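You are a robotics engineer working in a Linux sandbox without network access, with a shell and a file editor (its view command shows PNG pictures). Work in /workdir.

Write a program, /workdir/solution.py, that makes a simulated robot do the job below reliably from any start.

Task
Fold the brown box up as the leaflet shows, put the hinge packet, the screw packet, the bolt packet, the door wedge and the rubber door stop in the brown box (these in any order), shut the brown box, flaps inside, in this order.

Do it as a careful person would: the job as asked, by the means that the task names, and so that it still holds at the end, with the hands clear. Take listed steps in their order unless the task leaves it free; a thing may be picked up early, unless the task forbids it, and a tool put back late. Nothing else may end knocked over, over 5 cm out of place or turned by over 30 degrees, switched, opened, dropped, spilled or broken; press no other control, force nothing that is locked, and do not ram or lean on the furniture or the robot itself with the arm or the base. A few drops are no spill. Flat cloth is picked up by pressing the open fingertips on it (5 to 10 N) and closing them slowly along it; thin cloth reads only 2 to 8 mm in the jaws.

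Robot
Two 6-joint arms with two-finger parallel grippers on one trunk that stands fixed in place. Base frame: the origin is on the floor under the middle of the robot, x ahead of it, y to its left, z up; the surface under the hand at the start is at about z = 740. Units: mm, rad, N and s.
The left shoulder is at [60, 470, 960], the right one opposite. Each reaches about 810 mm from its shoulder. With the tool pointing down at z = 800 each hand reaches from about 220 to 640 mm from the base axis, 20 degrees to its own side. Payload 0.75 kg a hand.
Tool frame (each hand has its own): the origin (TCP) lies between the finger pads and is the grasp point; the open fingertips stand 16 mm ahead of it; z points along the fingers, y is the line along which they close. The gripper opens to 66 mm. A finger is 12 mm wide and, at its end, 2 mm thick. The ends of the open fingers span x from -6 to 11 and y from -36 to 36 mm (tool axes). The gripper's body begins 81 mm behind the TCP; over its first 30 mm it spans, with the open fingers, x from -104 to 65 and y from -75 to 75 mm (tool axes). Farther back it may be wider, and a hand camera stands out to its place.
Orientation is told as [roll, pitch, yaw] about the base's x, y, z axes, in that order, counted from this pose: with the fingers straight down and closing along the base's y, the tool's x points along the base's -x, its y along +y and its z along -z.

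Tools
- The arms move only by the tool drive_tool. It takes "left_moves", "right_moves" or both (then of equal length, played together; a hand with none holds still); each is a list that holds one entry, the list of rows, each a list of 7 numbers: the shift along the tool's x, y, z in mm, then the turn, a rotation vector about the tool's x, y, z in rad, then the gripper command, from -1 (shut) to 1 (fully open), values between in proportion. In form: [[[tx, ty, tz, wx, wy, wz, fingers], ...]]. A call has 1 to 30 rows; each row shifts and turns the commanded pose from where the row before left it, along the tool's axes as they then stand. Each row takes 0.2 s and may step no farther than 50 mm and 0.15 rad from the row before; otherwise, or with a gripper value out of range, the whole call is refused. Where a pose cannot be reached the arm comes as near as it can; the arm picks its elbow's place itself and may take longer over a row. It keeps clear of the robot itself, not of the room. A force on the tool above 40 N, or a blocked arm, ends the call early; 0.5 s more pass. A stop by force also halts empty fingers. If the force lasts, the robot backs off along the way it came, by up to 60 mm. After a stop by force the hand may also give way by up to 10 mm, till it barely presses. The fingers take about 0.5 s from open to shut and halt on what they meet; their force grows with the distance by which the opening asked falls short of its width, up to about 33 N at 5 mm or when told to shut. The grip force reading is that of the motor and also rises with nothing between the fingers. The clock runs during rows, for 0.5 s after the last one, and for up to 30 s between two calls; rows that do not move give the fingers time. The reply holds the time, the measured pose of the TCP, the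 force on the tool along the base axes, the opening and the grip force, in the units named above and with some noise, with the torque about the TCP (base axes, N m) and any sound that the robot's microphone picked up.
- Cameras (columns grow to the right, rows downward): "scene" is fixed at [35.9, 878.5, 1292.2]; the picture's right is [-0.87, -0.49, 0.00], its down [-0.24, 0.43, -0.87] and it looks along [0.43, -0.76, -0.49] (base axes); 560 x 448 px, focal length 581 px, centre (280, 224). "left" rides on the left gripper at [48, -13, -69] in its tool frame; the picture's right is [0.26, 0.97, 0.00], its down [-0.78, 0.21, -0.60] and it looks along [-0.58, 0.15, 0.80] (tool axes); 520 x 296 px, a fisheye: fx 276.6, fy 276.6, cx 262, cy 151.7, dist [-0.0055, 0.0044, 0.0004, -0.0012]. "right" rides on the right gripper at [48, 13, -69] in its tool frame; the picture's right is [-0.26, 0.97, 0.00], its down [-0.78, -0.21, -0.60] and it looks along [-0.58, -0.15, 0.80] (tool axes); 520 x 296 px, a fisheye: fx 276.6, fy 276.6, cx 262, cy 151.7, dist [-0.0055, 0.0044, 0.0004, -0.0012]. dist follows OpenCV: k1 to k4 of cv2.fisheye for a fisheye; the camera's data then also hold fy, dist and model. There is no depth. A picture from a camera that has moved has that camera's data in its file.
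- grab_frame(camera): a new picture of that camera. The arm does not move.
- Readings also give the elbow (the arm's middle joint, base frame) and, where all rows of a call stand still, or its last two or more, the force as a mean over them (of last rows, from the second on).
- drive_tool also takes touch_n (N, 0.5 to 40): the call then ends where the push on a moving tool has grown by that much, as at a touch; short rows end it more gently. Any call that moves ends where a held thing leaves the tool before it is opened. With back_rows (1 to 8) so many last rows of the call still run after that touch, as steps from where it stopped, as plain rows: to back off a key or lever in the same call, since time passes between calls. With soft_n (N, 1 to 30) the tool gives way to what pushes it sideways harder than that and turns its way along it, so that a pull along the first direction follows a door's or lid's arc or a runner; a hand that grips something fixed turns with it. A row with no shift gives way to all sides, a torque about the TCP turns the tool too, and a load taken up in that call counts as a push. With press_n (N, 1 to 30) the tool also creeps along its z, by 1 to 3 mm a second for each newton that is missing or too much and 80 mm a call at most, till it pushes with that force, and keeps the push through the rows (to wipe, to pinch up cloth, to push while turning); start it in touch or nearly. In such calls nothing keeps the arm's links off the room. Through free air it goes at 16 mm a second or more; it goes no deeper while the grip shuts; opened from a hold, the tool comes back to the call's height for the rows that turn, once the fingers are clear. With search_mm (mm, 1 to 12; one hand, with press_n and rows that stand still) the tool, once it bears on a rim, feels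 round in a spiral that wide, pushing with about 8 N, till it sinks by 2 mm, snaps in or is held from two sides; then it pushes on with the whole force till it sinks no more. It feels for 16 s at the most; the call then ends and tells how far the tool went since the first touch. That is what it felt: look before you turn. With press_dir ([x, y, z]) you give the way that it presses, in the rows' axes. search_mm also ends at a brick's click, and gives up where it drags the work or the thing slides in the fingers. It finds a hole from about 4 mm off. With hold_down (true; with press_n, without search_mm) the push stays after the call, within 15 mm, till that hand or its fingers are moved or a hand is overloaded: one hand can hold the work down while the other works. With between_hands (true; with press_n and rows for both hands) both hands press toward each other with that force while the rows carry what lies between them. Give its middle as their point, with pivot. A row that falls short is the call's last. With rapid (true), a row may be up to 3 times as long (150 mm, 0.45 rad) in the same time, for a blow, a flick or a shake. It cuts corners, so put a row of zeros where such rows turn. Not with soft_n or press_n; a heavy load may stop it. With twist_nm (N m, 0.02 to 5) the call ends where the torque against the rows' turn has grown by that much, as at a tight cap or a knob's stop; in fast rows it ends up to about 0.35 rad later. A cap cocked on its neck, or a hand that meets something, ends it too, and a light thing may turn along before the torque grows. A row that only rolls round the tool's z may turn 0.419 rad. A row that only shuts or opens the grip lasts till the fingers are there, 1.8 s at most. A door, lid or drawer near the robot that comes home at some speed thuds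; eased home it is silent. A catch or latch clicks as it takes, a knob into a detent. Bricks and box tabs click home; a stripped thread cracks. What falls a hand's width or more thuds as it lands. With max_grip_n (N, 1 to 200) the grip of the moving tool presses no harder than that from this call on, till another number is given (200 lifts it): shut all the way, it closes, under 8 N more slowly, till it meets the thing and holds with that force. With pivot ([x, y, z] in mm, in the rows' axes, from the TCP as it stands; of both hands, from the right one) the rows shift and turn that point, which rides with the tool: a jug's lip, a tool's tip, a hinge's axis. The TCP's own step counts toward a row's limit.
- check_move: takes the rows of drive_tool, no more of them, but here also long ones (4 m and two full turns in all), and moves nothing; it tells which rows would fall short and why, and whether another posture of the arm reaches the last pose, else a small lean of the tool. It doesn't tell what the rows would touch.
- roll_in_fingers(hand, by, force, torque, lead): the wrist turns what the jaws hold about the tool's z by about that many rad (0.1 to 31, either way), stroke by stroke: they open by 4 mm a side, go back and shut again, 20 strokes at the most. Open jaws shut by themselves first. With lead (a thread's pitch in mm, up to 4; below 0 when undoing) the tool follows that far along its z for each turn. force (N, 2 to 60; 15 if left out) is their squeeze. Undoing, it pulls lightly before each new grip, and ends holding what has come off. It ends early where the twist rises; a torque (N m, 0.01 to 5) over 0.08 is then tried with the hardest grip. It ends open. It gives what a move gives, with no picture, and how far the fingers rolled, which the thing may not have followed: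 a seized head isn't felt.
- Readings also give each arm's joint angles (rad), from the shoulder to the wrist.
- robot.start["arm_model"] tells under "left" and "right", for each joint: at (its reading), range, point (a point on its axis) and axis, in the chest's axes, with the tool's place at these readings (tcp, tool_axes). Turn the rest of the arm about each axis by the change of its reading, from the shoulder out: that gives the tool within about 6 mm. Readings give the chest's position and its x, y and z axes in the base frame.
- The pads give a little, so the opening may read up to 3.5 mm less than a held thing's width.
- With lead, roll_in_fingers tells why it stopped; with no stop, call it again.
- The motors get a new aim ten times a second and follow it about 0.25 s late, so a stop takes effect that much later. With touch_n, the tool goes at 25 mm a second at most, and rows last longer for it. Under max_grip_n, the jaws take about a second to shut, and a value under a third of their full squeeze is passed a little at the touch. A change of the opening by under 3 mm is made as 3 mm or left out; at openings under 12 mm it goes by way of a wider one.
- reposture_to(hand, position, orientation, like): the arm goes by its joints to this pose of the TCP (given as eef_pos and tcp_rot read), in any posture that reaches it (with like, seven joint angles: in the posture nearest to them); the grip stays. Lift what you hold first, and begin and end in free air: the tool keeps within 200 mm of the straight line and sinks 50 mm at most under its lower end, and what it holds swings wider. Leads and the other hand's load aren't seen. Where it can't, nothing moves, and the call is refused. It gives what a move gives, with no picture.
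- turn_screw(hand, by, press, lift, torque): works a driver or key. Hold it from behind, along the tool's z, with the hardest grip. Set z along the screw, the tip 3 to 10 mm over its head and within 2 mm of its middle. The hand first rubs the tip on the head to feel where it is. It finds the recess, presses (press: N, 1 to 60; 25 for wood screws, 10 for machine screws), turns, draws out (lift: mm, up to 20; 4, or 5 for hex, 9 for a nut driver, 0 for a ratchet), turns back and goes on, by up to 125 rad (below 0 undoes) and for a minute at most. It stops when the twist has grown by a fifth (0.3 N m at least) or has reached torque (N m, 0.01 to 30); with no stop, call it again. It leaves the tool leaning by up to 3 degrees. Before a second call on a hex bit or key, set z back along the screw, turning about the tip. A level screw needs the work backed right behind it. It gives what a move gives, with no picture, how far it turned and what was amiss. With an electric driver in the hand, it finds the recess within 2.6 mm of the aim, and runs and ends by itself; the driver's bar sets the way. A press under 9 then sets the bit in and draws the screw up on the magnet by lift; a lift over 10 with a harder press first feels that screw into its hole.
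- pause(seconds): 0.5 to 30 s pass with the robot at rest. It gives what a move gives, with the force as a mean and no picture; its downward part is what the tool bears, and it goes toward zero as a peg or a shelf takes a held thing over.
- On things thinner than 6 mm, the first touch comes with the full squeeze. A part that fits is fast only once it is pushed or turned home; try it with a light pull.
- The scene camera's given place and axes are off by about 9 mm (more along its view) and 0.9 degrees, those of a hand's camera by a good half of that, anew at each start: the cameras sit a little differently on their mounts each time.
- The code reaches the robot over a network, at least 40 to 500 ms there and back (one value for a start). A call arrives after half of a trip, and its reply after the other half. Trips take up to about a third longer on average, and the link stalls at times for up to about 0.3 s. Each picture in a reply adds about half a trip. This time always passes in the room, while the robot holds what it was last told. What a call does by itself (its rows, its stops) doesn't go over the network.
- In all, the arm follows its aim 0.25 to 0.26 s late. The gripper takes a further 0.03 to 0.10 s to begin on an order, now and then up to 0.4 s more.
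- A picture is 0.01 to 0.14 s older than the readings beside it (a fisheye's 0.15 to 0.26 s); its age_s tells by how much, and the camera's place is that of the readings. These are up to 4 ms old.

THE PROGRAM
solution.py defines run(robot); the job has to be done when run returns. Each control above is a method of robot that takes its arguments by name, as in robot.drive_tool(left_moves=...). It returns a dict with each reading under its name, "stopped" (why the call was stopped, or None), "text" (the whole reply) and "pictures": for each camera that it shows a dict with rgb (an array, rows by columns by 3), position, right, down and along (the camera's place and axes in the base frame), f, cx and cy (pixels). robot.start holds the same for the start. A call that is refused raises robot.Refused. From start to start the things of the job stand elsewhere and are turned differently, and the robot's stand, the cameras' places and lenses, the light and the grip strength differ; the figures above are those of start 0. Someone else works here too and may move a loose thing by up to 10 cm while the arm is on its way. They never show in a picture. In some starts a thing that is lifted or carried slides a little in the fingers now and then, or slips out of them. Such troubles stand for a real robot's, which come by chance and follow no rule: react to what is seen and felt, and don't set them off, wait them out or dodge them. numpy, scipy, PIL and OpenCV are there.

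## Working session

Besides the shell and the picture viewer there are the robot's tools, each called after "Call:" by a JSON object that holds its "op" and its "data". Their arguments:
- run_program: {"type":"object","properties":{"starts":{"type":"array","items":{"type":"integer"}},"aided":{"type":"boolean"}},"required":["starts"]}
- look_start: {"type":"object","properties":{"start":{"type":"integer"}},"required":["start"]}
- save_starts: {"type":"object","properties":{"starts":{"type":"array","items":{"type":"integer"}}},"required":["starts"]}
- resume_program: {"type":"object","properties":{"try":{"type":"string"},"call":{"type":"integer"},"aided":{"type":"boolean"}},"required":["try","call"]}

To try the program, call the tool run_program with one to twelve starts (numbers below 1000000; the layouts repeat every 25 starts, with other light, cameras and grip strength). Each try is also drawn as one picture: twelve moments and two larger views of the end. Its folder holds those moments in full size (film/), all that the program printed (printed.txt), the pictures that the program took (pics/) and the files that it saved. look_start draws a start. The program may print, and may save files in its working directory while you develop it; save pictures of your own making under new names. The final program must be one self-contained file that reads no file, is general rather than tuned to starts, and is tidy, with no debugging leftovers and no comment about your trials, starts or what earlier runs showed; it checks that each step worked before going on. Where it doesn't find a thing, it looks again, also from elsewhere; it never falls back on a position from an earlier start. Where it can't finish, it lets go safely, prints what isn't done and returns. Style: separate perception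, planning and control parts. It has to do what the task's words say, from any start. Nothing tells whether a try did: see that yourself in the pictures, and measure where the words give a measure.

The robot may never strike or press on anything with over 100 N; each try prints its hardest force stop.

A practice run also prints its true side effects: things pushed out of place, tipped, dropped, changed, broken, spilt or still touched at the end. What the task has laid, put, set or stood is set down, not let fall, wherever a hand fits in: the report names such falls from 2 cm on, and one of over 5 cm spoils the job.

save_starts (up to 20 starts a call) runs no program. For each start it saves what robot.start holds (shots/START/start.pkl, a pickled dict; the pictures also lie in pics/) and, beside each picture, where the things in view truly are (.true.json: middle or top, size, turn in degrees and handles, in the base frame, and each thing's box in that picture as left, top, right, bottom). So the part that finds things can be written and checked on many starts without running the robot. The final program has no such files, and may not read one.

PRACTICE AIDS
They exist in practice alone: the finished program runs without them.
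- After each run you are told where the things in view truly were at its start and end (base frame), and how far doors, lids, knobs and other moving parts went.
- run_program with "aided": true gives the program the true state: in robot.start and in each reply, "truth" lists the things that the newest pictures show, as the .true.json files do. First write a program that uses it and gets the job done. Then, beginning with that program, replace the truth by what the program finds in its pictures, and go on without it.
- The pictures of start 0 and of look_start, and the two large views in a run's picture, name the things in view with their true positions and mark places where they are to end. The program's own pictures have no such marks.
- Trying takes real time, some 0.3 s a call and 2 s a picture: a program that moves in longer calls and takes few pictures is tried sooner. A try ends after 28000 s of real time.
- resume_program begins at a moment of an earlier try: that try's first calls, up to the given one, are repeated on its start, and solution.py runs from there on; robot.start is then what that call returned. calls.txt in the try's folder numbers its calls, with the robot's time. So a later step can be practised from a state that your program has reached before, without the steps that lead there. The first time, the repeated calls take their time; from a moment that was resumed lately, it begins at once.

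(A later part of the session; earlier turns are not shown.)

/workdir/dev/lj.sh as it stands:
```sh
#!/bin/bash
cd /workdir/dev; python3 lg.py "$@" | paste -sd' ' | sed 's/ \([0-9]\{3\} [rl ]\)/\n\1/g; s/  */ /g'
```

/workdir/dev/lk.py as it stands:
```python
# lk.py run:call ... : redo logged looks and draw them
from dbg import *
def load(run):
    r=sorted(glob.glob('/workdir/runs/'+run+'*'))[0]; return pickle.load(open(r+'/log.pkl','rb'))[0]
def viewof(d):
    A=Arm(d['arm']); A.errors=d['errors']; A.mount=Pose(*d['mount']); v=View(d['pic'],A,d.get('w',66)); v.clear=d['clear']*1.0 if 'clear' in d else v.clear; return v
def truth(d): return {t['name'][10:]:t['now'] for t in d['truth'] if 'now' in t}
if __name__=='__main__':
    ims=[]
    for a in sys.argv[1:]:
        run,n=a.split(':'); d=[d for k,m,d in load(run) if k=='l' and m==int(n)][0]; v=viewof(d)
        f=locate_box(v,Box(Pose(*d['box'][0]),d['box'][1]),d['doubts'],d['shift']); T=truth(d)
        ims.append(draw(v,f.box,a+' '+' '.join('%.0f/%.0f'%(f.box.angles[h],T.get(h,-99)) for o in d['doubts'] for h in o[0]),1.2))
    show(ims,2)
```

```bash
cd /workdir; sed -n '/^== 9/,$p' runs/079_start61/out.txt | cut -c1-200; for s in 52 60 70 71 74 79 88; do echo $s; sed -n '/^== 9/,$p' runs/079_start$s/out.txt | cut -c1-200| grep -v "^=="; done; cd dev; python lk.py 079_start64:609 079_start64:616 079_start64:630 079_start73:237 079_start73:261 079_start73:231
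```

```text
== 9 shut the box call 559 t 1324.8 real 2497 cpu 154
561 l 412,-8,179 d[1. 4.] 0 s0.86/112 *bw 39/37 *lid 7/5
573 l 415,-8,179 d[1. 4.] 0 s0.89/81 *bw 90/90 *lid 65/65 *fl 54/68 llw 106/98
tuck 1 116
581 l 415,-8,179 d[1. 5.] 0 s0.87/78 *bw 90/84 *lid 63/69 *fl 67/51 llw 106/98
tuck 2 122
589 l 416,-9,178 d[1. 4.] -0 s0.92/108 *bw 88/88 *lid 88/94 *fl 91/86 lbe 85/89 llw 106/97
593 l 416,-9,178 d[1. 4.] -0 s0.89/103 *bw 89/? *lid 87/94 *fl 89/86 llw 106/97
== end call 594 t 1432.7 real 2706 cpu 167 rows 4276
52
510 r 392,3,-1 d[ 4. -2.] -0 s0.85/122 *bw 39/34 *lid 0/? fle 85/90
522 r 394,0,-2 d[ 5. -0.] -0 s0.72/48 *bw 90/90 *lid 69/68 *fl 78/73
tuck 1 116
531 r 394,-1,-1 d[ 5. -0.] 0 s0.85/104 *bw 87/87 *lid 88/92 *fl 91/87
535 r 393,-1,-1 d[6. 0.] 0 s0.83/108 *bw 88/? *lid 87/92 *fl 91/87 fle 85/90
60
500 l 404,9,-178 d[0. 2.] -0 s0.94/126 *bw 36/? *lid 6/4 rfe 85/90
510 l 406,10,-178 d[1. 1.] -0 s0.52/50 *bw 90/90 *lid 65/66 *fl 66/70
512 l 406,12,-178 d[ 1. -1.] -0 s0.98/96 *bw 92/90 *lid 65/66 *fl 67/70
tuck 1 116
521 l 408,12,-178 d[0. 2.] 0 s0.87/120 *bw 88/87 *lid 88/93 *fl 90/86
525 l 408,13,-178 d[0. 1.] 0 s0.83/117 *bw 88/? *lid 88/93 *fl 91/86 rfe 85/90 fle 85/90
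70
564 l 403,-13,179 d[-4.  2.] 1 s0.95/123 wt 86/80 iw 95/99 *bw 38/36 *lid 4/? rfe 85/90
577 l 406,-12,179 d[-3.  2.] 1 s0.81/47 wt 86/80 iw 95/99 *bw 90/90 *lid 67/66 *fl 67/69
tuck 1 116
586 l 406,-12,179 d[-3.  2.] 1 s0.91/107 wt 86/80 iw 95/98 *bw 87/88 *lid 90/95 *fl 88/85 rfe 85/90
590 l 405,-12,179 d[-2.  2.] 1 s0.88/108 wt 86/80 iw 95/98 *bw 88/? *lid 89/95 *fl 88/85 rfe 85/90
71
564 l 407,5,-179 d[-7. -3.] -1 s0.89/113 wt 86/82 *bw 39/? *lid 0/4 rfe 86/90
576 l 409,6,-179 d[-5. -2.] -0 s0.74/51 wt 86/83 *bw 90/90 *lid 67/67 *fl 78/68
tuck 1 116
585 l 411,5,-179 d[-5. -3.] -1 s0.88/109 wt 86/83 *bw 88/88 *lid 88/94 *fl 91/86
589 l 411,5,-179 d[-5. -3.] -1 s0.82/103 wt 86/83 *bw 88/? *lid 88/94 *fl 72/86 rfe 86/90
74
515 l 408,-14,179 d[-1.  4.] 0 s0.92/131 wt 86/81 iw 94/98 *bw 38/35 *lid 2/? rfe 86/90
527 l 412,-12,179 d[-3.  3.] 0 s0.84/55 wt 86/81 iw 94/98 *bw 90/90 *lid 68/69 *fl 66/70
tuck 1 116
535 l 412,-12,179 d[-2.  4.] 0 s0.95/112 wt 87/81 iw 94/98 *bw 88/87 *lid 88/93 *fl 86/87
539 l 412,-12,179 d[-2.  4.] 0 s0.92/112 wt 87/81 iw 94/98 *bw 88/? *lid 88/93 *fl 84/87 rfe 86/90
79
524 l 384,8,180 d[4. 3.] 0 s0.80/99 *bw 32/33 *lid 6/? rfe 86/90
535 l 385,8,180 d[2. 4.] 0 s0.50/44 *bw 90/90 *lid 63/64 *fl 60/66 llw 111/98
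537 l 385,7,180 d[2. 5.] 0 s0.99/90 *bw 91/90 *lid 64/65 *fl 60/66 llw 111/98
tuck 1 116
545 l 385,6,178 d[3. 4.] 1 s0.86/101 *bw 88/88 *lid 88/94 *fl 89/86 llw 111/97
549 l 386,6,179 d[2. 4.] 0 s0.80/94 *bw 89/? *lid 87/94 *fl 88/86 rfe 86/90
88
536 l 399,15,-177 d[-3. -7.] -1 s0.81/107 *bw 34/? *lid 7/4
546 l 402,14,-177 d[-2. -5.] -1 s0.81/49 *bw 90/90 *lid 66/67 *fl 66/70 llw 109/97
tuck 1 116
554 l 404,10,-177 d[-2. -4.] -1 s0.89/116 *bw 86/87 *lid 89/92 *fl 91/87 llw 109/96
558 l 404,10,-177 d[-2. -4.] -1 s0.85/110 *bw 87/? *lid 88/92 *fl 91/87
```

View /workdir/v/a.png

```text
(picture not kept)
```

```bash
cd /workdir; sed -n 84,262p src/d_vision.py; sed -n 500,643p src/e_plan.py
```

```text
class Edges:
    """The edges of the box that a view should show: outlines, edges between two faces, and creases."""

    OUTLINE, BETWEEN, CREASE = range(3)

    def __init__(self, view, box, panels=NAMES, in_picture=True):
        self.view, shape = view, Shape(box.angles)
        eye = box.pose.inward(view.camera.origin)
        chosen = np.flatnonzero(np.isin(EDGE_PANEL, [NAMES.index(name) for name in panels]))
        if in_picture:
            chosen = chosen[sample(view.clear, view.pixels(box.pose.outward(shape.edge_points(chosen)))) > 0.5]
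        points, own = shape.edge_points(chosen), EDGE_PANEL[chosen]
        depth = np.linalg.norm(points - eye, axis=1)
        across = np.cross(shape.edge_tangents(chosen), points - eye)
        across *= (depth / view.lens['f'] / (np.linalg.norm(across, axis=1) + 1e-9))[:, None]
        far_a, near_a, near_b, far_b = (shape.trace(eye, points + across * px) for px in (-3, -0.4, 0.4, 3))
        seen = (np.minimum(near_a[1], near_b[1]) > depth - 3) & ((near_a[0] == own) | (near_b[0] == own))
        card = np.array([hit[0] >= 0 for hit in (far_a, near_a, near_b, far_b)])
        outline = (card[0] == card[1]) & (card[2] == card[3]) & (card[1] != card[2])

        def unlike(a, b):
            with np.errstate(invalid='ignore'):
                return (np.sum(a[2] * b[2], 1) < 0.9) | ((a[0] != b[0]) & (np.abs(a[1] - b[1]) > 8))

        between = card.all(0) & unlike(near_a, near_b) & unlike(far_a, far_b)
        crease = card.all(0) & EDGE_CREASE[chosen] & ~unlike(far_a, far_b) & (far_a[2][:, 2] > 0.95) \
            & (EDGE_POINT[chosen, 2] > 0)
        keep = seen & (outline | between | crease)
        self.chosen = chosen[keep]
        self.kind = np.select([outline, between], [self.OUTLINE, self.BETWEEN], self.CREASE)[keep]
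        self.points = points[keep]
        self.across = (across * np.where(card[1], 1, -1)[:, None])[keep]        # one pixel long, off the card
        self.scale = view.lens['f'] / depth[keep]                               # pixels per mm

    def in_picture(self, box):
        """Pixels of the edge points and the unit normals there."""
        points = Shape(box.angles).edge_points(self.chosen)
        at, beside, ahead = (self.view.pixels(box.pose.outward(points + shift)) for shift in
                             (0, self.across, Shape(box.angles).edge_tangents(self.chosen)))
        normals = (ahead - at)[:, ::-1] * (1, -1)
        normals *= (np.sign(np.sum(normals * (beside - at), 1)) / (np.linalg.norm(normals, axis=1) + 1e-9))[:, None]
        return at, normals

    def strength(self, at, normals, offsets):
        """How much each place along each normal looks like its kind of edge; 1 is a clear edge."""
        view, result = self.view, np.zeros((len(at), len(offsets)))
        for kind in np.unique(self.kind):
            mine = self.kind == kind

            def read(image, shift):
                return sample(image, at[mine, None] + normals[mine, None] * (offsets + shift)[..., None])

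            if kind == self.OUTLINE:
                by_colour = (read(view.warmth, -1) - read(view.warmth, 1)) / 0.12 \
                    * ramp(read(view.chroma, -2) - read(view.chroma, 2), 0.04, 0.12)
                by_glare = (read(view.light, -1) - read(view.light, 1)) / 0.3 \
                    * ramp(read(view.rgb[..., 1], -2), 205, 225) * ramp(read(view.chroma, -2), 0.08, 0.12)
                value = np.maximum(by_colour, by_glare) * ramp(read(view.brightness, 3), 0.2, 0.3)
            elif kind == self.BETWEEN:
                value = np.abs(read(view.light, -1) - read(view.light, 1)) / 0.12 \
                    * ramp(np.minimum(read(view.chroma, -2.5), read(view.chroma, 2.5)), 0.12, 0.2)
            else:
                mm = self.scale[mine, None]
                value = (np.minimum(read(view.light, -4 * mm), read(view.light, 4 * mm))
                         - (read(view.light, -mm) + read(view.light, mm)) / 2) / 0.04
            result[mine] = value * (read(view.clear, 0) > 0.5)
        return result

    def match(self, box, window):
        """The best edge near each point: its pixel, the normal and a weight."""
        at, normals = self.in_picture(box)
        offsets = np.linspace(-window, window, 2 * int(min(window * 4, 24)) + 1)
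        strength = self.strength(at, normals, offsets)
        best = (np.maximum(strength, 0) * (1 - 0.3 * (offsets / window) ** 2)).argmax(1)
        weight = ramp(strength[np.arange(len(at)), best], 0.3, 0.9) * (np.abs(offsets[best]) < window)
        weight *= vec(1, 0.5, 0.4 * (window < 5))[self.kind]
        return at + normals * offsets[best, None], normals, weight

    def unhidden(self, box):
        """Which points have nothing dark, such as the other hand, before or behind them."""
        at, normals = self.in_picture(box)
        return np.minimum(*(sample(self.view.brightness, at + normals * px) for px in (-3, 3))) > 0.27

    def support(self, box, window=1.5):
        """For each point, how clearly the picture has an edge there (0 to 1)."""
        at, normals = self.in_picture(box)
        return ramp(self.strength(at, normals, np.linspace(-window, window, 5)).max(1), 0.3, 0.9)


Fit = namedtuple('Fit', 'box covariance support count')


def refine(view, box, hinges=(), spread=(20, 20, 2, 0.005, 0.005, 0.1), windows=(8, 5, 3, 2), panels=NAMES):
    """Fit the box's pose and some hinge angles to the edges near the given guess.

    `spread` is how far the pose may be off (shifts and turns in the box's own axes), `hinges` how far their angles.
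    """
    hinges = dict(hinges)
    spread = np.r_[spread, list(hinges.values())]
    x = np.zeros(len(spread))

    def moved(x):
        return Box(box.pose.nudged(x[:6]), {**box.angles, **{h: box.angles.get(h, 0) + d for h, d in zip(hinges, x[6:])}})

    information = np.diag(spread ** -2.0)
    for window in windows:
        edges = Edges(view, moved(x), panels)
        if len(edges.chosen) < 12:
            return Fit(box, np.diag(spread ** 2), 0.0, 0)
        found, normals, weight = edges.match(moved(x), window)

        def misses(x):
            trial = moved(x)
            return np.sum((view.pixels(trial.pose.outward(Shape(trial.angles).edge_points(edges.chosen))) - found) * normals, 1)

        miss = misses(x)
        steps = np.r_[[0.05] * 3, [2e-4] * 3, [0.05] * len(hinges)]
        slope = np.column_stack([(misses(x + step) - miss) / step.sum() for step in np.diag(steps)])
        change = np.zeros(len(x))
        for tolerance in np.geomspace(window, max(0.5, window / 6), 6):
            trust = weight / (1 + ((miss + slope @ change) / tolerance) ** 2) / max(1.0, window / 3) ** 2
            information = slope.T @ (slope * trust[:, None]) + np.diag(spread ** -2.0)
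            change = -np.linalg.solve(information, slope.T @ (trust * miss) + x / spread ** 2)
        x += change
    support = edges.support(moved(x))[(edges.kind == Edges.OUTLINE) & edges.unhidden(moved(x))]
    return Fit(moved(x), np.linalg.inv(information), support.sum() / max(1, len(support)), support.sum())


def search(view, box, shift, yaws, step, panels=NAMES, best=1):
    """Guesses from sliding and turning the box over the table till its outline lies on the card's."""
    edges = Edges(view, box, panels, in_picture=shift < 30)
    outline = np.flatnonzero(edges.kind == Edges.OUTLINE)
    outline = outline[::max(1, len(outline) // 110)]
    margin = (edges.across * edges.scale[:, None])[outline] * step * 0.7
    probes = np.stack([edges.points[outline] - margin, edges.points[outline] + margin])
    grid = np.arange(-(shift // step), shift // step + 1) * step
    shifts = np.array([(x, y, 0) for x in grid for y in grid])
    guesses = []
    for yaw in yaws:
        axes = turn(UP, yaw) @ box.pose.axes
        pixels = view.pixels((probes @ axes.T + box.pose.origin)[None] + shifts[:, None, None])
        column, row = np.moveaxis(np.clip(pixels.round().astype(int), 0, np.array(view.grey.shape[::-1]) - 1), -1, 0)
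        chroma, clear = view.chroma[row, column], view.clear[row, column].min(1)
        scores = np.sum((ramp(chroma[:, 0] - chroma[:, 1], 0.03, 0.12) - 0.35) * clear, 1)
        guesses.append((scores.max(), Box(Pose(box.pose.origin + shifts[scores.argmax()], axes), box.angles)))
    return [guess for _, guess in sorted(guesses, key=lambda pair: -pair[0])[:best]]


def find_flat_blank(view):
    """The flat blank anywhere before the robot, seen from an arm that is not calibrated yet."""
    middle = vec(0, 70, 0)
    fits = []
    for heading in range(0, 360, 20):
        axes = turn(UP, heading)
        start = Box(Pose(vec(410, 0, TABLE) - axes @ middle, axes), {})
        for guess in search(view, start, 220, (-7, 0, 7), 14):
            fits.append(refine(view, guess, spread=(30, 30, 15, 0.06, 0.06, 0.2), windows=(24, 16, 10)))
    fits = sorted(fits, key=lambda fit: -fit.count)[:4]
    fits = [refine(view, fit.box, spread=(30, 30, 15, 0.06, 0.06, 0.2), windows=(10, 6, 4, 2)) for fit in fits]
    return max(fits, key=lambda fit: fit.count * fit.support)


def likeliest(view, box, options):
    """The box with those hinge angles, out of some options, for which the picture shows most of the panels' edges."""
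    def score(angles):
        trial = Box(box.pose, {**box.angles, **angles})
        edges = Edges(view, trial, family(angles))
        if not len(edges.chosen):
            return 0
        worth = vec(1, 0.6, 0)[edges.kind] * edges.unhidden(trial)
        surprise = max(min(40, abs(angle - box.angles.get(hinge, 0))) for hinge, angle in angles.items())
        return np.sum((edges.support(trial) - 0.45) * worth) - (surprise / 25) ** 2

    return Box(box.pose, {**box.angles, **max(options, key=score)})


def between(hinge, low, high):
    return [{hinge: angle} for angle in np.arange(low, high + 1, 2.5)]

# ---- The lid

def back_ray(angle):
    return vec(0, cos(angle), sin(angle))


def on_lid(wall, lid, along, above=0.0):
    """A point `along` the lid from its hinge and `above` its inner face's middle plane."""
    return vec(0, END_Y, CARD) + WALL * back_ray(wall) + along * back_ray(wall + lid) + above * back_ray(wall + lid + 90)


def from_the_front(lean):
    """A hand that reaches in from the front wall's side, its camera on top."""
    axes = tool_axes(back_ray(lean - 90), X)
    return axes if axes[2, 0] > 0 else rolled(axes)


def plan_steady(arm, box, side):
    """Hold the box down by a side wall, clear of the lid's way."""
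    point = vec(side * (SIDE_X + 33 * cos(box.angles[sided('side', side)])), -34, 34)

    def write(axes):
        script = Script(box.pose, point + UP * 65, axes, 30).ease_to(point + UP * 35)
        return script.to(point, pace=0.3).grip().to(force=-10 * UP).call()

    return choose(arm, write, swung(from_the_front(45), 12), both_rolls=False)


def plan_break_back_wall(arm, box, side):
    """Pinch a wing of the lying lid and swing lid and back wall up as one."""
    angle, peak = max(0, box.angles.get('back wall', 0)), 65
    across = X * side * (WING_X + 14 * cos(box.angles[sided('lid wing', side)]))

    def write(axes):
        def at(bend):
            return on_lid(bend, 0, 80, 14) + across, turn(X, bend) @ axes

        point, entry = at(angle)
        script = Script(box.pose, point + UP * 80, entry, 36).ease_to(point + UP * 42 - X * side * 5)
        script.to(point, pace=0.35).grip()
        for bend in np.linspace(angle, peak, 16)[1:]:
            script.to(*at(bend))
        script.to(rows=2).call()
        for bend in np.linspace(peak, 28, 9)[1:]:
            script.to(*at(bend))
        return script.to(opening=40, rows=3).by(-script.last.axes[:, 2] * 70).call()

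    axes = turn(Y, -10 * side) @ tool_axes(-back_ray(68), X)
    return choose(arm, write, swung(axes, 8))


def on_lid_outside(total):
    """Where the lid is pushed, when back wall and lid are bent by `total` together."""
    along = np.interp(total, (20, 90, 135), (120, 110, 95))
    return on_lid(min(total, 90), max(0, total - 90), along, -np.interp(total, (15, 30), (9, 3)))


def lid_under(tip):
    """The angle of the lid when it bears against a fingertip and the back wall is upright."""
    _, y, z = tip - on_lid(90, 0, 0)
    return np.degrees(np.arctan2(-y, z)) + 0.6


BEHIND_LID = tool_axes(-back_ray(45), Y)


def push_lid(script, start, end, force=2.5):
    """Add the rows that push the lid on from one angle to another."""
    axes = max((BEHIND_LID, rolled(BEHIND_LID)), key=lambda axes: axes[:, 0] @ script.last.axes[:, 0])
    for total in np.linspace(start, end, int(abs(end - start) / 4.5) + 2)[1:]:
        tilt = np.interp(total, (100, 160), (0, 18))
        script.to(on_lid_outside(total), turn(X, tilt) @ axes, force=back_ray(total + 90) * force)
    return script


def plan_raise_lid(arm, box, total):
    """Get behind the lid with shut fingers and push it up."""
    _, y, z = on_lid(box.angles['back wall'], box.angles.get('lid', 0), 115) - Y * END_Y
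    start = np.degrees(np.arctan2(z, y))
    behind = on_lid_outside(start) + (0, 60, -20)

    def write(axes):
        script = Script(box.pose, behind * (1, 1, 0) + UP * (z + 110), axes, 0).ease_to(behind)
        return push_lid(script.to(on_lid_outside(start) - UP * 20), start, total, 2)

    return choose(arm, write, [BEHIND_LID])


def plan_raise_bent_lid(arm, box, total):
    """The same for a lid that has sprung open: the back wall has to be upright first, or the wings catch on the ears."""
    wall, lid = box.angles['back wall'], box.angles['lid']
    behind = on_lid(wall, lid, 12, -3) + Y * 30

    def write(axes):
        script = Script(box.pose, behind + (0, 60, 130), axes, 0).ease_to(behind)
        for bend in np.linspace(wall, 90, 8):
            script.to(on_lid(bend, lid, 12, -3), force=back_ray(bend + lid + 90) * 4, pace=0.3)
        return push_lid(script.to(on_lid_outside(total), pace=0.3), total, total, 2)

    return choose(arm, write, [BEHIND_LID])


def plan_fence(arm, box):
    """Stand the fingertips before the front wall, so that the box cannot slide that way."""
    def write(axes):
        return Script(box.pose, (0, -170, 90), axes).ease_to(vec(0, -105, 32)).to((0, -90, 32), pace=0.3).call()

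    return choose(arm, write, swung(from_the_front(45), 8), both_rolls=False)


def on_flap(box, lid, flap, radius):
    """A point on the outside of the lid's flap and the normal into it."""
    wall = box.angles['back wall']
    normal = back_ray(wall + lid + flap + 90)
    return on_lid(wall, lid, LID) + radius * back_ray(wall + lid + flap) - CARD * normal, normal


def plan_tuck(arm, box, tucked):
    """Bend the flap of the nearly shut lid in, so that it points behind the front wall."""
    lid, rest = box.angles['lid'], box.angles['lid flap']

    def write(axes):
        point, _ = on_flap(box, lid, rest, 28)
        script = Script(box.pose, point + (0, -45, 25), axes, offset=TIP + X * 5).ease_to(point - Y * 14)
        for flap in np.linspace(rest, tucked, 9):
            point, normal = on_flap(box, lid, flap, 28)
            script.to(point, force=normal * (flap - rest) / 6, pace=0.15)
        return script.to().call()

    return choose(arm, write, swung(from_the_front(35), 8), both_rolls=False)


def follow_flap(script, box, tucked, total):
    """Add the rows that keep the flap bent in while the lid comes down, till back wall and lid are bent by `total`."""
    start, end = box.angles['lid'], total - box.angles['back wall']
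    for lid, radius in zip(np.linspace(start, end, 4)[1:], np.linspace(28, 26, 4)[1:]):
        script.to(on_flap(box, lid, tucked - (lid - start) / 2, radius)[0])
    return script


# ---- The fittings

WAYS = np.array([(cos(a), sin(a)) for a in range(0, 360, 5)])
```

```bash
cd /workdir; grep -n "NEARLY_SHUT *=\|TUCKED *=\|NEARLY_SHUT," src/*.py | head -3; dev/lj.sh 079_start64 608 617 lrm; echo; dev/lj.sh 079_start74 526 536 lrm;  echo; dev/lj.sh 079_start70 576 587 lrm
```

```text
src/e_plan.py:9:NEARLY_SHUT = 157               # how far back wall and lid are bent together when the flap is taken in hand
src/e_plan.py:10:TUCKED = 116                    # the angle at which the flap of the lid passes behind the front wall
src/h_job.py:455:                               back: push_lid(back.script(self.box.pose), NEARLY_SHUT, entered, 4)})
608 l [-7 -190 154] [59 -189 155] z[0 28] F[-3 1 -2] w65.9 g0 
609 look [391.8 9.8 739. ] -180 {'lid flap': 66, 'back wall': 90, 'lid': 69}
610 l [32 -101 83] [-34 -101 82] z[0 35] F[4 -3 2] w65.9 g0 
611 l [40 -51 79] [-26 -51 79] z[0 35] F[6 -7 2] w65.9 g0 
612 l [35 -55 69] [-31 -55 70] z[-0 37] F[1 -9 16] w65.9 g1 r [-6 -7 80] [-6 -7 80] z[-0 -27] F[14 22 23] w0.0 g26 
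613 l [34 -130 93] [-31 -130 93] z[0 35] F[-4 3 -2] w65.9 g0 
614 r [-2 -2 83] [-2 -2 83] z[-0 -28] F[-6 -8 -1] w0.0 g26 
615 l [-3 -186 155] [62 -186 156] z[0 28] F[-6 4 -2] w65.9 g0 
616 look [394.4 -6.7 739.8] -180 {'lid flap': 88, 'back wall': 90, 'lid': 92}
617 r [-2 -19 154] [-2 -19 154] z[-0 -28] F[0 0 -4] w0.0 g26 

526 l [-9 -189 157] [57 -189 157] z[-0 28] F[-4 1 -2] w66.0 g0 
527 look [411.6 -12.2 740.3] 179 {'lid flap': 66, 'back wall': 90, 'lid': 68}
528 l [31 -102 83] [-35 -102 83] z[0 34] F[5 -4 2] w66.0 g0 
529 l [38 -55 74] [-28 -55 73] z[0 35] F[7 -10 0] w66.0 g0 
530 l [37 -62 52] [-29 -62 52] z[-0 35] F[-2 -4 -1] w66.0 g0 r [2 -8 69] [2 -8 69] z[1 -27] F[7 10 8] w0.0 g26 
531 l [32 -128 94] [-34 -129 93] z[-0 35] F[-5 3 -3] w66.0 g0 
532 r [3 -12 48] [3 -12 48] z[1 -27] F[4 5 9] w0.0 g25 
533 r [3 -4 86] [3 -4 86] z[0 -29] F[-6 -6 -2] w0.0 g25 
534 l [-6 -186 160] [60 -186 160] z[0 28] F[-5 4 -2] w66.0 g0 
535 look [411.8 -11.9 739.3] 179 {'lid flap': 86, 'back wall': 88, 'lid': 88}
536 r [2 -5 159] [2 -5 159] z[1 -29] F[-0 -1 -3] w0.0 g25 

576 l [-11 -189 158] [55 -189 158] z[-0 28] F[-3 2 -2] w65.9 g0 
577 look [406.4 -12. 740.5] 179 {'lid flap': 67, 'back wall': 90, 'lid': 67}
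578 l [30 -99 89] [-36 -99 89] z[-0 35] F[5 -4 2] w65.9 g0 
579 l [30 -97 89] [-35 -98 89] z[-0 35] F[-4 1 -2] w65.9 g0 
580 l [37 -73 81] [-29 -72 80] z[0 35] F[5 -6 2] w65.9 g0 
581 l [38 -75 56] [-28 -74 57] z[0 35] F[0 -3 8] w65.9 g0 r [5 -16 70] [5 -16 70] z[0 -28] F[3 6 3] w0.0 g22 
582 l [34 -142 95] [-32 -141 95] z[0 34] F[-5 3 -2] w65.9 g0 
583 r [6 -17 46] [6 -17 46] z[0 -27] F[4 2 5] w0.0 g22 
584 r [5 -9 91] [5 -9 91] z[0 -29] F[-5 -7 -2] w0.0 g22 
585 l [-3 -189 159] [62 -189 159] z[0 28] F[-6 4 -2] w65.9 g0 
586 look [406.3 -12.2 739. ] 179 {'lid flap': 88, 'back wall': 87, 'lid': 90}
587 r [4 -8 164] [4 -8 164] z[-0 -29] F[-0 -1 -3] w0.0 g23 
```

```bash
cd /workdir; sed -n '/^== 2/,/^== 4/p' runs/079_start73/out.txt | cut -c1-200; for s in 31 80 64 70 71 74; do echo; echo $s; sed -n '/^== 5/,/^== 6/p' runs/079_start$s/out.txt | cut -c1-170 | head -24; done
```

```text
== 2 raise the sides call 78 t 192.4 real 478 cpu 54
87 l 363,91,157 d[-3. -0.] -1 s0.83/79 *rs 18/19
97 l 363,91,156 d[-3.  0.] 1 s0.82/77 *rs 33/34
107 l 364,90,157 d[-3.  0.] 0 s0.81/76 *rs 46/47
116 l 366,88,156 d[-1. -0.] -0 s0.77/122 *rs 81/71
122 l 393,57,179 d[1. 2.] 1 s0.99/102 rs 79/71
134 l 389,58,-180 d[1. 1.] -0 s0.97/154 rs 79/71 *ls 2/0
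143 l 384,56,-180 d[1. 1.] 1 s0.97/152 rs 79/70 *ls 12/13
152 l 377,54,-178 d[0. 0.] 0 s0.97/132 rs 79/70 *ls 29/29
161 l 375,52,-178 d[0. 1.] -0 s0.96/126 rs 79/70 *ls 47/46
169 l 369,52,-178 d[ 1. -0.] 1 s0.97/134 rs 79/70 *ls 72/71
174 l 368,53,-177 d[2. 0.] 0 s0.93/75 
181 l 370,52,-177 d[-0.  1.] 0 s0.92/81 *rs 88/? *rfe -16/-16 *rbe -15/-16
188 l 368,52,-177 d[0. 2.] -0 s0.94/101 *ls 86/? *fle -12/? *lbe -12/-12
== 3 fold the back ears in call 189 t 462.7 real 1041 cpu 74
195 r 382,-23,180 d[-2.  1.] 0 s0.98/177 
201 r 383,-25,180 d[-2.  1.] 0 s0.97/96 
207 r 384,-28,-180 d[-3.  2.] -0 s0.96/89 *rbe 85/85
213 r 383,-27,-180 d[-2.  1.] -0 s0.93/74 *lbe 84/84
== 4 fold the front ears in call 214 t 550.4 real 1218 cpu 82

31
== 5 roll the front wall call 223 t 647.3 real 1379 cpu 96
242 l 399,59,180 d[-4.  6.] 0 s0.99/190 *fw 0/-0 *wt 6/6 *iw 2/6
259 l 400,58,180 d[-3.  6.] 1 s0.98/181 *fw 0/-0 *wt 13/7 *iw 4/13
276 l 400,56,180 d[-3.  7.] 0 s0.98/162 *fw -2/-0 *wt 27/9 *iw 9/25 fle 89/85
289 l 402,58,180 d[-4.  6.] 0 s0.98/115 
306 l 402,58,180 d[-3.  6.] 1 s1.00/109 *fw 27/25 *wt 43/? *iw 20/?
339 l 401,51,180 d[-3.  8.] 1 s0.99/168 *fw 52/52 *wt 40/42 *iw 66/65
348 l 403,56,180 d[-3.  6.] 1 s0.97/84 
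383 l 404,49,180 d[-2.  7.] 0 s0.98/172 *fw 52/52 *wt 40/42 *iw 64/69
392 l 407,52,179 d[-4.  7.] 1 s0.97/80 iw 64/69
423 l 406,45,179 d[-2.  8.] 1 s0.98/169 *fw 52/52 *wt 40/42 *iw 64/69
432 l 409,50,179 d[-4.  7.] 1 s0.98/82 iw 63/69
467 l 408,40,178 d[-3.  8.] 1 s0.98/171 *fw 52/52 *wt 40/42 *iw 66/69
476 l 410,45,178 d[-3.  6.] 1 s0.97/88 iw 65/69
511 l 410,35,178 d[-2.  9.] 1 s0.98/169 *fw 52/52 *wt 40/42 *iw 64/70
524 l 399,62,180 d[-2.  7.] 0 s0.99/149 iw 66/69
533 l 402,66,180 d[-4.  5.] 0 s0.98/77 iw 65/69
562 l 402,57,179 d[-3.  8.] 1 s0.99/171 *fw 52/52 *wt 40/42 *iw 65/70
571 l 404,61,179 d[-4.  6.] 1 s0.98/79 iw 65/70
606 l 404,55,179 d[-2.  8.] 1 s0.98/174 *fw 52/52 *wt 39/42 *iw 65/70
617 l 406,58,179 d[-3.  6.] 1 s0.97/85 iw 64/70
652 l 407,50,178 d[-3.  8.] 1 s0.99/176 *fw 52/52 *wt 40/42 *iw 64/70
661 l 410,55,178 d[-4.  7.] 1 s0.99/85 iw 64/70
692 l 410,48,178 d[-3.  8.] 0 s0.98/176 *fw 52/52 *wt 40/42 *iw 62/70

80
== 5 roll the front wall call 237 t 679.0 real 1440 cpu 97
247 r 393,-60,1 d[ 4. -5.] -1 s0.99/149 *fw 0/-0 *wt 6/5 *iw 3/7
256 r 396,-55,0 d[ 4. -6.] -0 s0.99/132 *fw -1/-0 *wt 15/6 *iw 5/14
265 r 398,-51,1 d[ 4. -6.] -1 s0.99/133 *fw -2/-0 *wt 25/7 *iw 8/24
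271 r 402,-55,1 d[ 3. -6.] -1 s0.99/97 
281 r 401,-53,1 d[ 4. -7.] -1 s0.87/62 *fw 23/24 *wt 45/? *iw 27/?
   ! 285 stopped in row 11 (right hand): the held thing left the tool; the commanded pose is now the measured one None
   ! 288 stopped in row 8 (right hand): the held thing left the tool; the commanded pose is now the measured one None
301 r 408,-44,1 d[ 3. -8.] -1 s0.98/160 *fw 52/52 *wt 41/44 *iw 64/64
308 r 411,-49,1 d[ 2. -6.] -1 s0.97/61 
330 r 413,-43,2 d[ 3. -8.] -1 s0.98/158 *fw 52/52 *wt 39/41 *iw 64/71
335 r 416,-47,2 d[ 2. -7.] -1 s0.91/51 iw 64/71
353 r 418,-43,2 d[ 3. -8.] -0 s0.98/158 *fw 52/52 *wt 40/43 *iw 63/71
359 r 420,-46,2 d[ 3. -8.] -0 s0.91/43 iw 64/71
377 r 420,-39,2 d[ 4. -8.] -0 s0.99/157 *fw 52/52 *wt 49/43 *iw 61/71
382 r 422,-41,2 d[ 2. -7.] -0 s0.90/47 iw 61/71
398 r 422,-37,3 d[ 3. -9.] -1 s0.99/159 *fw 52/52 *wt 40/43 *iw 64/71
403 r 399,-63,0 d[ 3. -7.] -0 s0.98/150 iw 65/71
408 r 402,-67,0 d[ 2. -6.] -0 s0.93/42 iw 65/71
426 r 405,-61,1 d[ 3. -7.] -1 s0.98/156 *fw 53/52 *wt 50/42 *iw 61/71
431 r 407,-64,1 d[ 2. -6.] -1 s0.93/40 iw 60/71
449 r 408,-58,1 d[ 3. -8.] -1 s0.99/158 *fw 52/52 *wt 40/43 *iw 64/71
456 r 411,-62,1 d[ 2. -8.] -0 s0.93/45 iw 64/71
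477 r 391,-47,10 d[ -95. -151.] 80 s0.03/3 *fw -0/89 *wt 16/39 *iw 4/120

64
== 5 roll the front wall call 264 t 732.0 real 1532 cpu 99
285 l 394,65,-180 d[ 7. -5.] -1 s0.98/180 *fw -1/-0 *wt 9/11 *iw 3/1
302 l 396,61,180 d[ 6. -3.] -1 s0.98/184 *fw -2/-0 *wt 19/17 *iw 6/4
319 l 398,58,180 d[ 7. -4.] -1 s0.95/166 *fw -0/-0 *wt 24/24 *iw 6/6
328 l 401,62,180 d[ 7. -4.] -1 s0.97/112 
347 l 400,64,-179 d[ 6. -4.] -1 s1.00/107 *fw 27/27 *wt 44/? *iw 21/?
380 l 401,62,-179 d[ 7. -3.] -1 s0.99/168 *fw 90/90 *wt 87/80 *iw 93/100
   ! 385 None click, click
389 l 401,63,-179 d[ 7. -4.] -1 s0.98/172 *fw 90/89 *wt 90/90 *iw 94/89
== 6 fold the wings and the flap of the lid call 389 t 958.7 real 1951 cpu 117

70
== 5 roll the front wall call 247 t 606.1 real 1359 cpu 100
268 l 394,56,-180 d[-4.  2.] 1 s0.99/195 *fw 1/-0 *wt 3/10 *iw 1/-1
287 l 396,55,-180 d[-5.  2.] 1 s1.00/184 *fw -1/-0 *wt 12/16 *iw 3/-1
308 l 395,45,-180 d[-4.  2.] 1 s0.95/174 *fw -3/-0 *wt 21/22 *iw 7/-0
321 l 397,48,-180 d[-5.  1.] 1 s0.99/129 
336 l 397,48,-179 d[-6.  2.] 1 s0.99/111 *fw 27/26 *wt 43/? *iw 20/?
   ! 361 None click, click
371 l 398,37,-179 d[-5.  3.] 0 s0.97/193 *fw 90/90 *wt 88/80 *iw 93/99 rfe 85/90 fle 86/90
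== 6 fold the wings and the flap of the lid call 371 t 786.3 real 1737 cpu 115

71
== 5 roll the front wall call 234 t 616.5 real 1365 cpu 95
253 l 392,58,-180 d[-5. -3.] -1 s0.98/194 *fw 1/0 *wt 3/9 *iw 1/-1
270 l 395,56,-179 d[-5. -4.] -1 s0.96/187 *fw -0/-0 *wt 11/14 *iw 3/-0
287 l 396,45,-180 d[-5. -3.] -0 s0.97/157 *fw -0/-0 *wt 17/20 *iw 4/-0
300 l 397,46,-179 d[-5. -3.] -1 s0.96/123 
315 l 395,46,-179 d[-5. -2.] -0 s1.00/122 *fw 27/26 *wt 42/? *iw 19/?
   ! 322 stopped in row 11 (left hand): the held thing left the tool; the commanded pose is now the measured one None
   ! 342 None click, click
352 l 404,41,-178 d[-6. -2.] -1 s0.92/181 *fw 90/90 *wt 87/82 *iw 93/97 rfe 86/90 fle 86/90
== 6 fold the wings and the flap of the lid call 352 t 792.8 real 1740 cpu 110

74
== 5 roll the front wall call 222 t 606.3 real 1349 cpu 96
241 l 399,58,-180 d[-4.  4.] 1 s0.99/192 *fw 1/-0 *wt 3/10 *iw 2/-1
258 l 401,58,-179 d[-4.  3.] 0 s0.99/185 *fw 1/-0 *wt 11/17 *iw 2/-0
275 l 402,51,-179 d[-3.  4.] 0 s0.98/173 *fw 0/-0 *wt 17/23 *iw 5/-0
286 l 402,53,-179 d[-3.  3.] 0 s0.98/115 
301 l 403,52,-179 d[-4.  5.] -0 s1.00/118 *fw 28/27 *wt 43/? *iw 19/?
   ! 324 None click, click
334 l 404,47,-178 d[-2.  5.] 0 s0.98/179 *fw 90/90 *wt 88/80 *iw 93/99 rfe 86/90
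== 6 fold the wings and the flap of the lid call 334 t 802.1 real 1753 cpu 112
```

```bash
cd /workdir; sed -n 327,472p src/e_plan.py; cat dev/crimps.py; for d in runs/07[789]_*; do echo -n "$(basename $d) "; sed -n '/^== 5/,/^== 6/p' $d/out.txt | grep -E "\*wt" | sed -E 's/.*(\*fw[^*]*\*wt [^ ]* \*iw [^ ]*).*/\1/' | tr -d '*' | awk '{printf "[%s %s %s] ", $2,$4,$6}' | sed -E 's/-?[0-9]+\///g' | cut -c1-150; echo; done
```

```text
def front_ray(angle):
    return vec(0, -cos(angle), sin(angle))


def on_inner_wall(wall, folds, radius=44.7):
    """A point of the inner wall when the front wall and the two folds of its top have these angles."""
    return vec(0, -END_Y, CARD) + WALL * front_ray(wall) + 6.7 * front_ray(wall + folds / 2) + radius * front_ray(wall + folds)


def behind_inner_wall(folds, radius=32):
    """Where a fingertip pushes the inner wall of the standing front wall down, and which way."""
    normal = front_ray(182 + folds)
    return on_inner_wall(92, folds, radius) - 3 * normal, normal


def pinch_top(script, level):
    """Add the rows that close the fingers on the narrow top of the lying front wall, the inner one standing on the wall."""
    script.to((0, -138, 3), level, 16, -6 * UP, fingertip(level, -Y, 16), pace=0.1).to(force=Y * 4 - UP * 16)
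    return script.to((0, -130, 3), opening=0, offset=fingertip(level, -Y, 0), rows=4).to(rows=3).call()


def plan_crimp(arm, frame, folds):
    """Get a finger under the inner wall and pinch the top of the lying front wall, so that it can be bent over.

    Without the pinch, the weaker of the top's two creases would take all the bending.
    """
    def write(axes):
        start = vec(0, on_inner_wall(0, folds)[1] - 18, 3)
        script = Script(frame, start + UP * 90, turn(X, 38) @ axes, offset=fingertip(axes, -Y, OPEN)).ease_to(start + UP * 17)
        script.to(start, pace=0.17).to((0, -165, 3), pace=0.17)
        return pinch_top(script.to((0, -150, 5), axes, 45, offset=fingertip(axes, -Y, 45), pace=0.5).call(), axes)

    return choose(arm, write, swung(tool_axes(-UP, Y), 8), then=lift_by_top)


def bend_top(script):
    return script.to(axes=turn(X, -32) @ script.last.axes, pace=0.6).to(rows=2)


def crimp_again(script):
    """Go on from a pinch that has not closed: bend the top as it is held, and pinch it anew."""
    level = script.last.axes
    bend_top(script).to(axes=level, force=-6 * UP, pace=0.6).call()
    return pinch_top(script.to((0, -138, 3), opening=16, offset=fingertip(level, -Y, 16), rows=4), level)


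def lift_by_top(script):
    """Go on from a pinch: bend the top over, lift the front wall by it and let go."""
    def top(wall):
        return vec(0, -END_Y - 3, 5) + WALL * front_ray(wall)

    level = script.last.axes
    bend_top(script).to(top(0), turn(X, -22) @ level, force=0 * UP).call()
    for wall in np.linspace(0, 75, 11)[1:]:
        script.to(top(wall))
    script.to(rows=2).to(top(55), pace=0.3).to(top(38), turn(X, -10) @ level, pace=0.3).call()
    return script.to(opening=44, offset=TIP, rows=3).by(UP * 70).call()


def plan_roll(arm, frame, wall):
    """Push the half-raised front wall upright with the outer finger, then its inner wall down with the inner finger.

    The hand leans so far that the inner wall's edge swings through between the fingers and ends under the inner one.
    """
    def write(axes):
        def hand(tilt, opening, way=-Y):
            return dict(axes=turn(X, tilt) @ axes, opening=opening, offset=fingertip(axes, way, opening))

        def behind_wall(angle, gap=0):
            tilt = np.interp(angle, (10, 90), (25, 54))
            corner = vec(0, -END_Y, CARD) + WALL * front_ray(angle) - 3 * front_ray(angle + 90)
            point = corner - np.interp(angle, (30, 70), (10, 7)) * front_ray(max(angle, 90 - tilt)) - gap * front_ray(180 - tilt)
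            return dict(point=np.maximum(point, (-np.inf, -np.inf, 5)), **hand(tilt, OPEN))

        first = behind_wall(wall, np.interp(wall, (30, 50), (14, 9)))
        script = Script(frame, **{**first, 'point': first['point'] - first['axes'][:, 2] * 75}).ease_to(first['point'])
        for angle in np.linspace(wall - 5, 90, int((90 - wall) / 6) + 2):
            script.to(**behind_wall(angle), force=front_ray(angle + 90) * np.interp(angle, (wall - 5, 80), (0, 4)), pace=0.35)
        script.to().call().to(**hand(54, 42), rows=3)
        point, normal = behind_inner_wall(118)
        return script.to(**hand(10, 42), pace=0.7).to(point, **hand(0, 40, Y), force=normal * 6, pace=0.6).to().call()

    return choose(arm, write, swung(tool_axes(-UP, Y), 8))


def take_wall(script, raised):
    """Go on from a roll, till the fingers have both walls between them down to `raised` above the floor.

    The inner fingertip stays on the inner wall's face till that is steep; before, its edge would jam between the pads.
    """
    axes = script.last.axes

    def hand(opening):
        return dict(opening=opening, offset=fingertip(axes, Y, opening))

    script.to(**hand(41), rows=3).to(behind_inner_wall(132)[0], **hand(36), pace=0.15)
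    script.to((0, -63, 23), **hand(20), force=-3 * UP, pace=0.1).to().call()
    return script.to((0, -59, 9 + raised), **hand(24), force=-6 * UP * (not raised), pace=0.12).call()


def plan_straddle(arm, frame):
    """Put the open fingers astride the rolled wall."""
    def write(axes):
        return Script(frame, (0, -76, 110), axes, 36).ease_to(vec(0, -76, 66)).to((0, -76, 16), pace=0.3)

    return choose(arm, write, swung(tool_axes(-UP, Y), 8))


def rock_wall(script, width, raised):
    """Squeeze the rolled wall with a hand that leans inward and then rights itself.

    The inner finger so rises with the inner wall while its tabs ride over the floor to their slots.
    """
    level = tool_axes(-UP, Y * np.sign(script.last.axes[1, 1]))
    top, lean = vec(0, -END_Y - CARD, 49), turn(X, -9) @ level

    def on_outer_finger(opening):
        return fingertip(level, -Y, opening - 2) - UP * (43 - raised)

    script.to(top, lean, width + 6, -8 * UP * (not raised), on_outer_finger(width + 6), pace=0.3).call(max_grip_n=12)
    script.to(opening=0, offset=on_outer_finger(width + 3), rows=3)
    return script.to(axes=turn(X, 1) @ level, offset=on_outer_finger(max(10, width - 9)), rows=7).to(rows=2).call()


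def leave_wall(script, raised):
    """Let go of the squeezed wall so gently that its tabs stay in their slots.

    Raised fingers slide down the wall first; they drag the inner wall along where its own spring is too weak.
    """
    script.to(axes=turn(X, -5) @ script.last.axes, rows=3).call().to(rows=3).call(max_grip_n=14)
    if raised:
        script.to(force=-28 * UP).to(rows=2).call(max_grip_n=14).to(rows=4).call(max_grip_n=9)
        script.by(-UP * raised, force=-8 * UP, rows=3)
    script.to(opening=20, rows=6).call(max_grip_n=14)
    return script.by(UP * 5, force=0 * UP, rows=3).to(opening=OPEN, rows=3).by(UP * 70)


def plan_press(arm, frame, top, force):
    """Press on the top of the box with both open fingers."""
    def write(axes):
        script = Script(frame, top + UP * 45, axes).ease_to(top + UP * 14).to(top, pace=0.15)
        return script.to(force=-force * UP).to(rows=2).to(force=0 * UP).by(UP * 45).call()

    return choose(arm, write, swung(tool_axes(-UP, X), 8))
import sys,glob,re,subprocess
for r in sorted(glob.glob('/workdir/runs/07[78]_*')):
    L=open(r+'/out.txt').read().split('\n'); i=[k for k,l in enumerate(L) if l.startswith('== 5')]
    if not i: continue
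    S=[]
    for l in L[i[0]+1:]:
        if l.startswith('=='): break
        S.append(l)
    looks=[l for l in S if re.match(r'\d+ [lr] ',l)]
    k=[j for j,l in enumerate(looks) if '*fw' not in l]
    if not k: continue
    a=int(looks[k[0]].split()[0]); b=int(looks[k[0]+1].split()[0]); h=looks[k[0]].split()[1]
    print('#####',r[-11:],looks[k[0]-1][4:],'|',looks[k[0]+1][4:],'|',len(looks))
    o=subprocess.run(['/workdir/dev/lj.sh',r.split('/')[-1],str(a),str(b),h+'w'],capture_output=True,text=True).stdout.split('\n')
    print(o[0][:50]); print('\n'.join(o[-7:-4]))
077_start31 [-0 6 6] [-0 8 16] [-0 10 34] [23 ? ?] [90 71 108] [90 81 98] 

077_start34 [-0 10 0] [-0 15 2] [-0 20 4] [26 ? ?] [90 79 100] [89 89 90] 

077_start47 [-0 10 2] [-0 16 5] [-0 23 7] [-0 39 8] [25 ? ?] [90 79 100] [89 90 89] 

077_start50 [-0 10 1] [-0 14 4] [-0 19 5] [27 ? ?] [45 56 30] [90 80 99] [89 87 92] 

077_start51 [-0 10 1] [-0 15 3] [-0 19 5] [27 ? ?] [90 78 102] [89 89 90] 

077_start52 
077_start55 [0 8 3] [-0 11 7] [-0 13 13] [28 ? ?] [90 79 100] [89 89 90] 

077_start58 [-0 8 4] [-0 13 8] [-0 16 15] [27 ? ?] [90 76 102] [89 89 90] 

077_start62 [-0 10 -1] [-0 16 -0] [-0 20 -0] [27 ? ?] [90 80 99] [89 89 90] 

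077_start66 [0 10 2] [-0 15 4] [-0 21 6] [26 ? ?] [90 78 101] [89 89 90] 

077_start68 [-0 8 4] [-0 12 9] [-0 14 21] [25 ? 20] [90 70 108] [90 70 108] [90 70 107] [90 75 104] [89 87 92] 

077_start74 [-0 8 5] [-0 12 11] [-0 14 28] [26 ? ?] [90 77 102] [89 89 90] 

078_start52 [-0 10 -1] [-0 15 -1] [-0 21 0] [26 ? ?] [90 79 100] [89 90 89] 

078_start53 [-0 9 4] [-0 14 8] [-0 17 12] [27 ? ?] [50 54 13] [90 79 100] [89 89 90] 

078_start54 [-0 9 2] [-0 15 5] [-0 21 8] [28 ? ?] [90 78 101] [89 88 91] 

078_start57 [-0 9 2] [-0 14 4] [-0 19 7] [25 ? ?] [90 77 102] [89 88 91] 

078_start60 [-0 10 0] [-0 14 2] [-0 18 3] [26 ? ?] [90 78 100] [89 89 90] 

078_start61 [-0 8 5] [-0 11 11] [0 13 24] [27 ? ?] [90 78 101] [89 89 90] 

078_start62 [0 9 1] [0 14 4] [-0 18 6] [27 ? ?] [90 79 100] [89 89 90] 

078_start63 [-0 10 0] [-0 15 3] [-0 18 3] [26 ? ?] [90 80 99] [89 89 90] 

078_start64 [0 8 5] [0 11 12] [-0 12 25] [27 ? ?] [52 45 63] [52 46 65] [52 45 66] [52 46 67] [52 45 67] [52 45 67] [52 45 67] [52 45 67] [52 45 67] [52 45 67] [5

078_start65 [-0 9 2] [-0 16 5] [-0 20 6] [26 ? 6] [90 78 101] [89 88 91] 

078_start67 [-0 9 2] [-0 13 5] [-0 16 7] [26 ? ?] [90 77 102] [89 89 90] 

078_start69 [-0 10 -2] [-0 15 -1] [-0 19 -1] [-0 23 -0] [28 ? ?] [90 79 100] [89 88 91] 

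079_start31 [-0 6 6] [-0 7 13] [-0 9 25] [25 ? ?] [52 42 65] [52 42 69] [52 42 69] [52 42 69] [52 42 70] [52 42 70] [52 42 70] [52 42 70] [52 42 70] [52 42 70] [5

079_start52 [-0 9 1] [-0 14 4] [-0 18 5] [26 ? ?] [90 79 100] [89 90 89] 

079_start60 [-0 8 2] [-0 13 5] [-0 16 8] [26 ? ?] [90 77 102] [89 88 91] 

079_start61 [-0 10 -2] [-0 16 -1] [-0 22 0] [26 ? ?] [90 79 100] [89 89 90] 

079_start64 [-0 11 1] [-0 17 4] [-0 24 6] [27 ? ?] [90 80 100] [89 90 89] 

079_start70 [-0 10 -1] [-0 16 -1] [-0 22 -0] [26 ? ?] [90 80 99] 

079_start71 [0 9 -1] [-0 14 -0] [-0 20 -0] [26 ? ?] [90 82 97] 

079_start73 
079_start74 [-0 10 -1] [-0 17 -0] [-0 23 -0] [27 ? ?] [90 80 99] 

079_start79 [-0 8 4] [-0 12 10] [-0 14 20] [28 ? ?] [90 78 100] [89 89 90] 

079_start80 [-0 5 7] [-0 6 14] [-0 7 24] [24 ? ?] [52 44 64] [52 41 71] [52 43 71] [52 43 71] [52 43 71] [52 42 71] [52 43 71] [89 39 120] [89 39 120] [89 39 120]

079_start88 [-0 10 0] [-0 14 2] [-0 17 3] [25 ? ?] [90 80 99] [89 89 91] 
```

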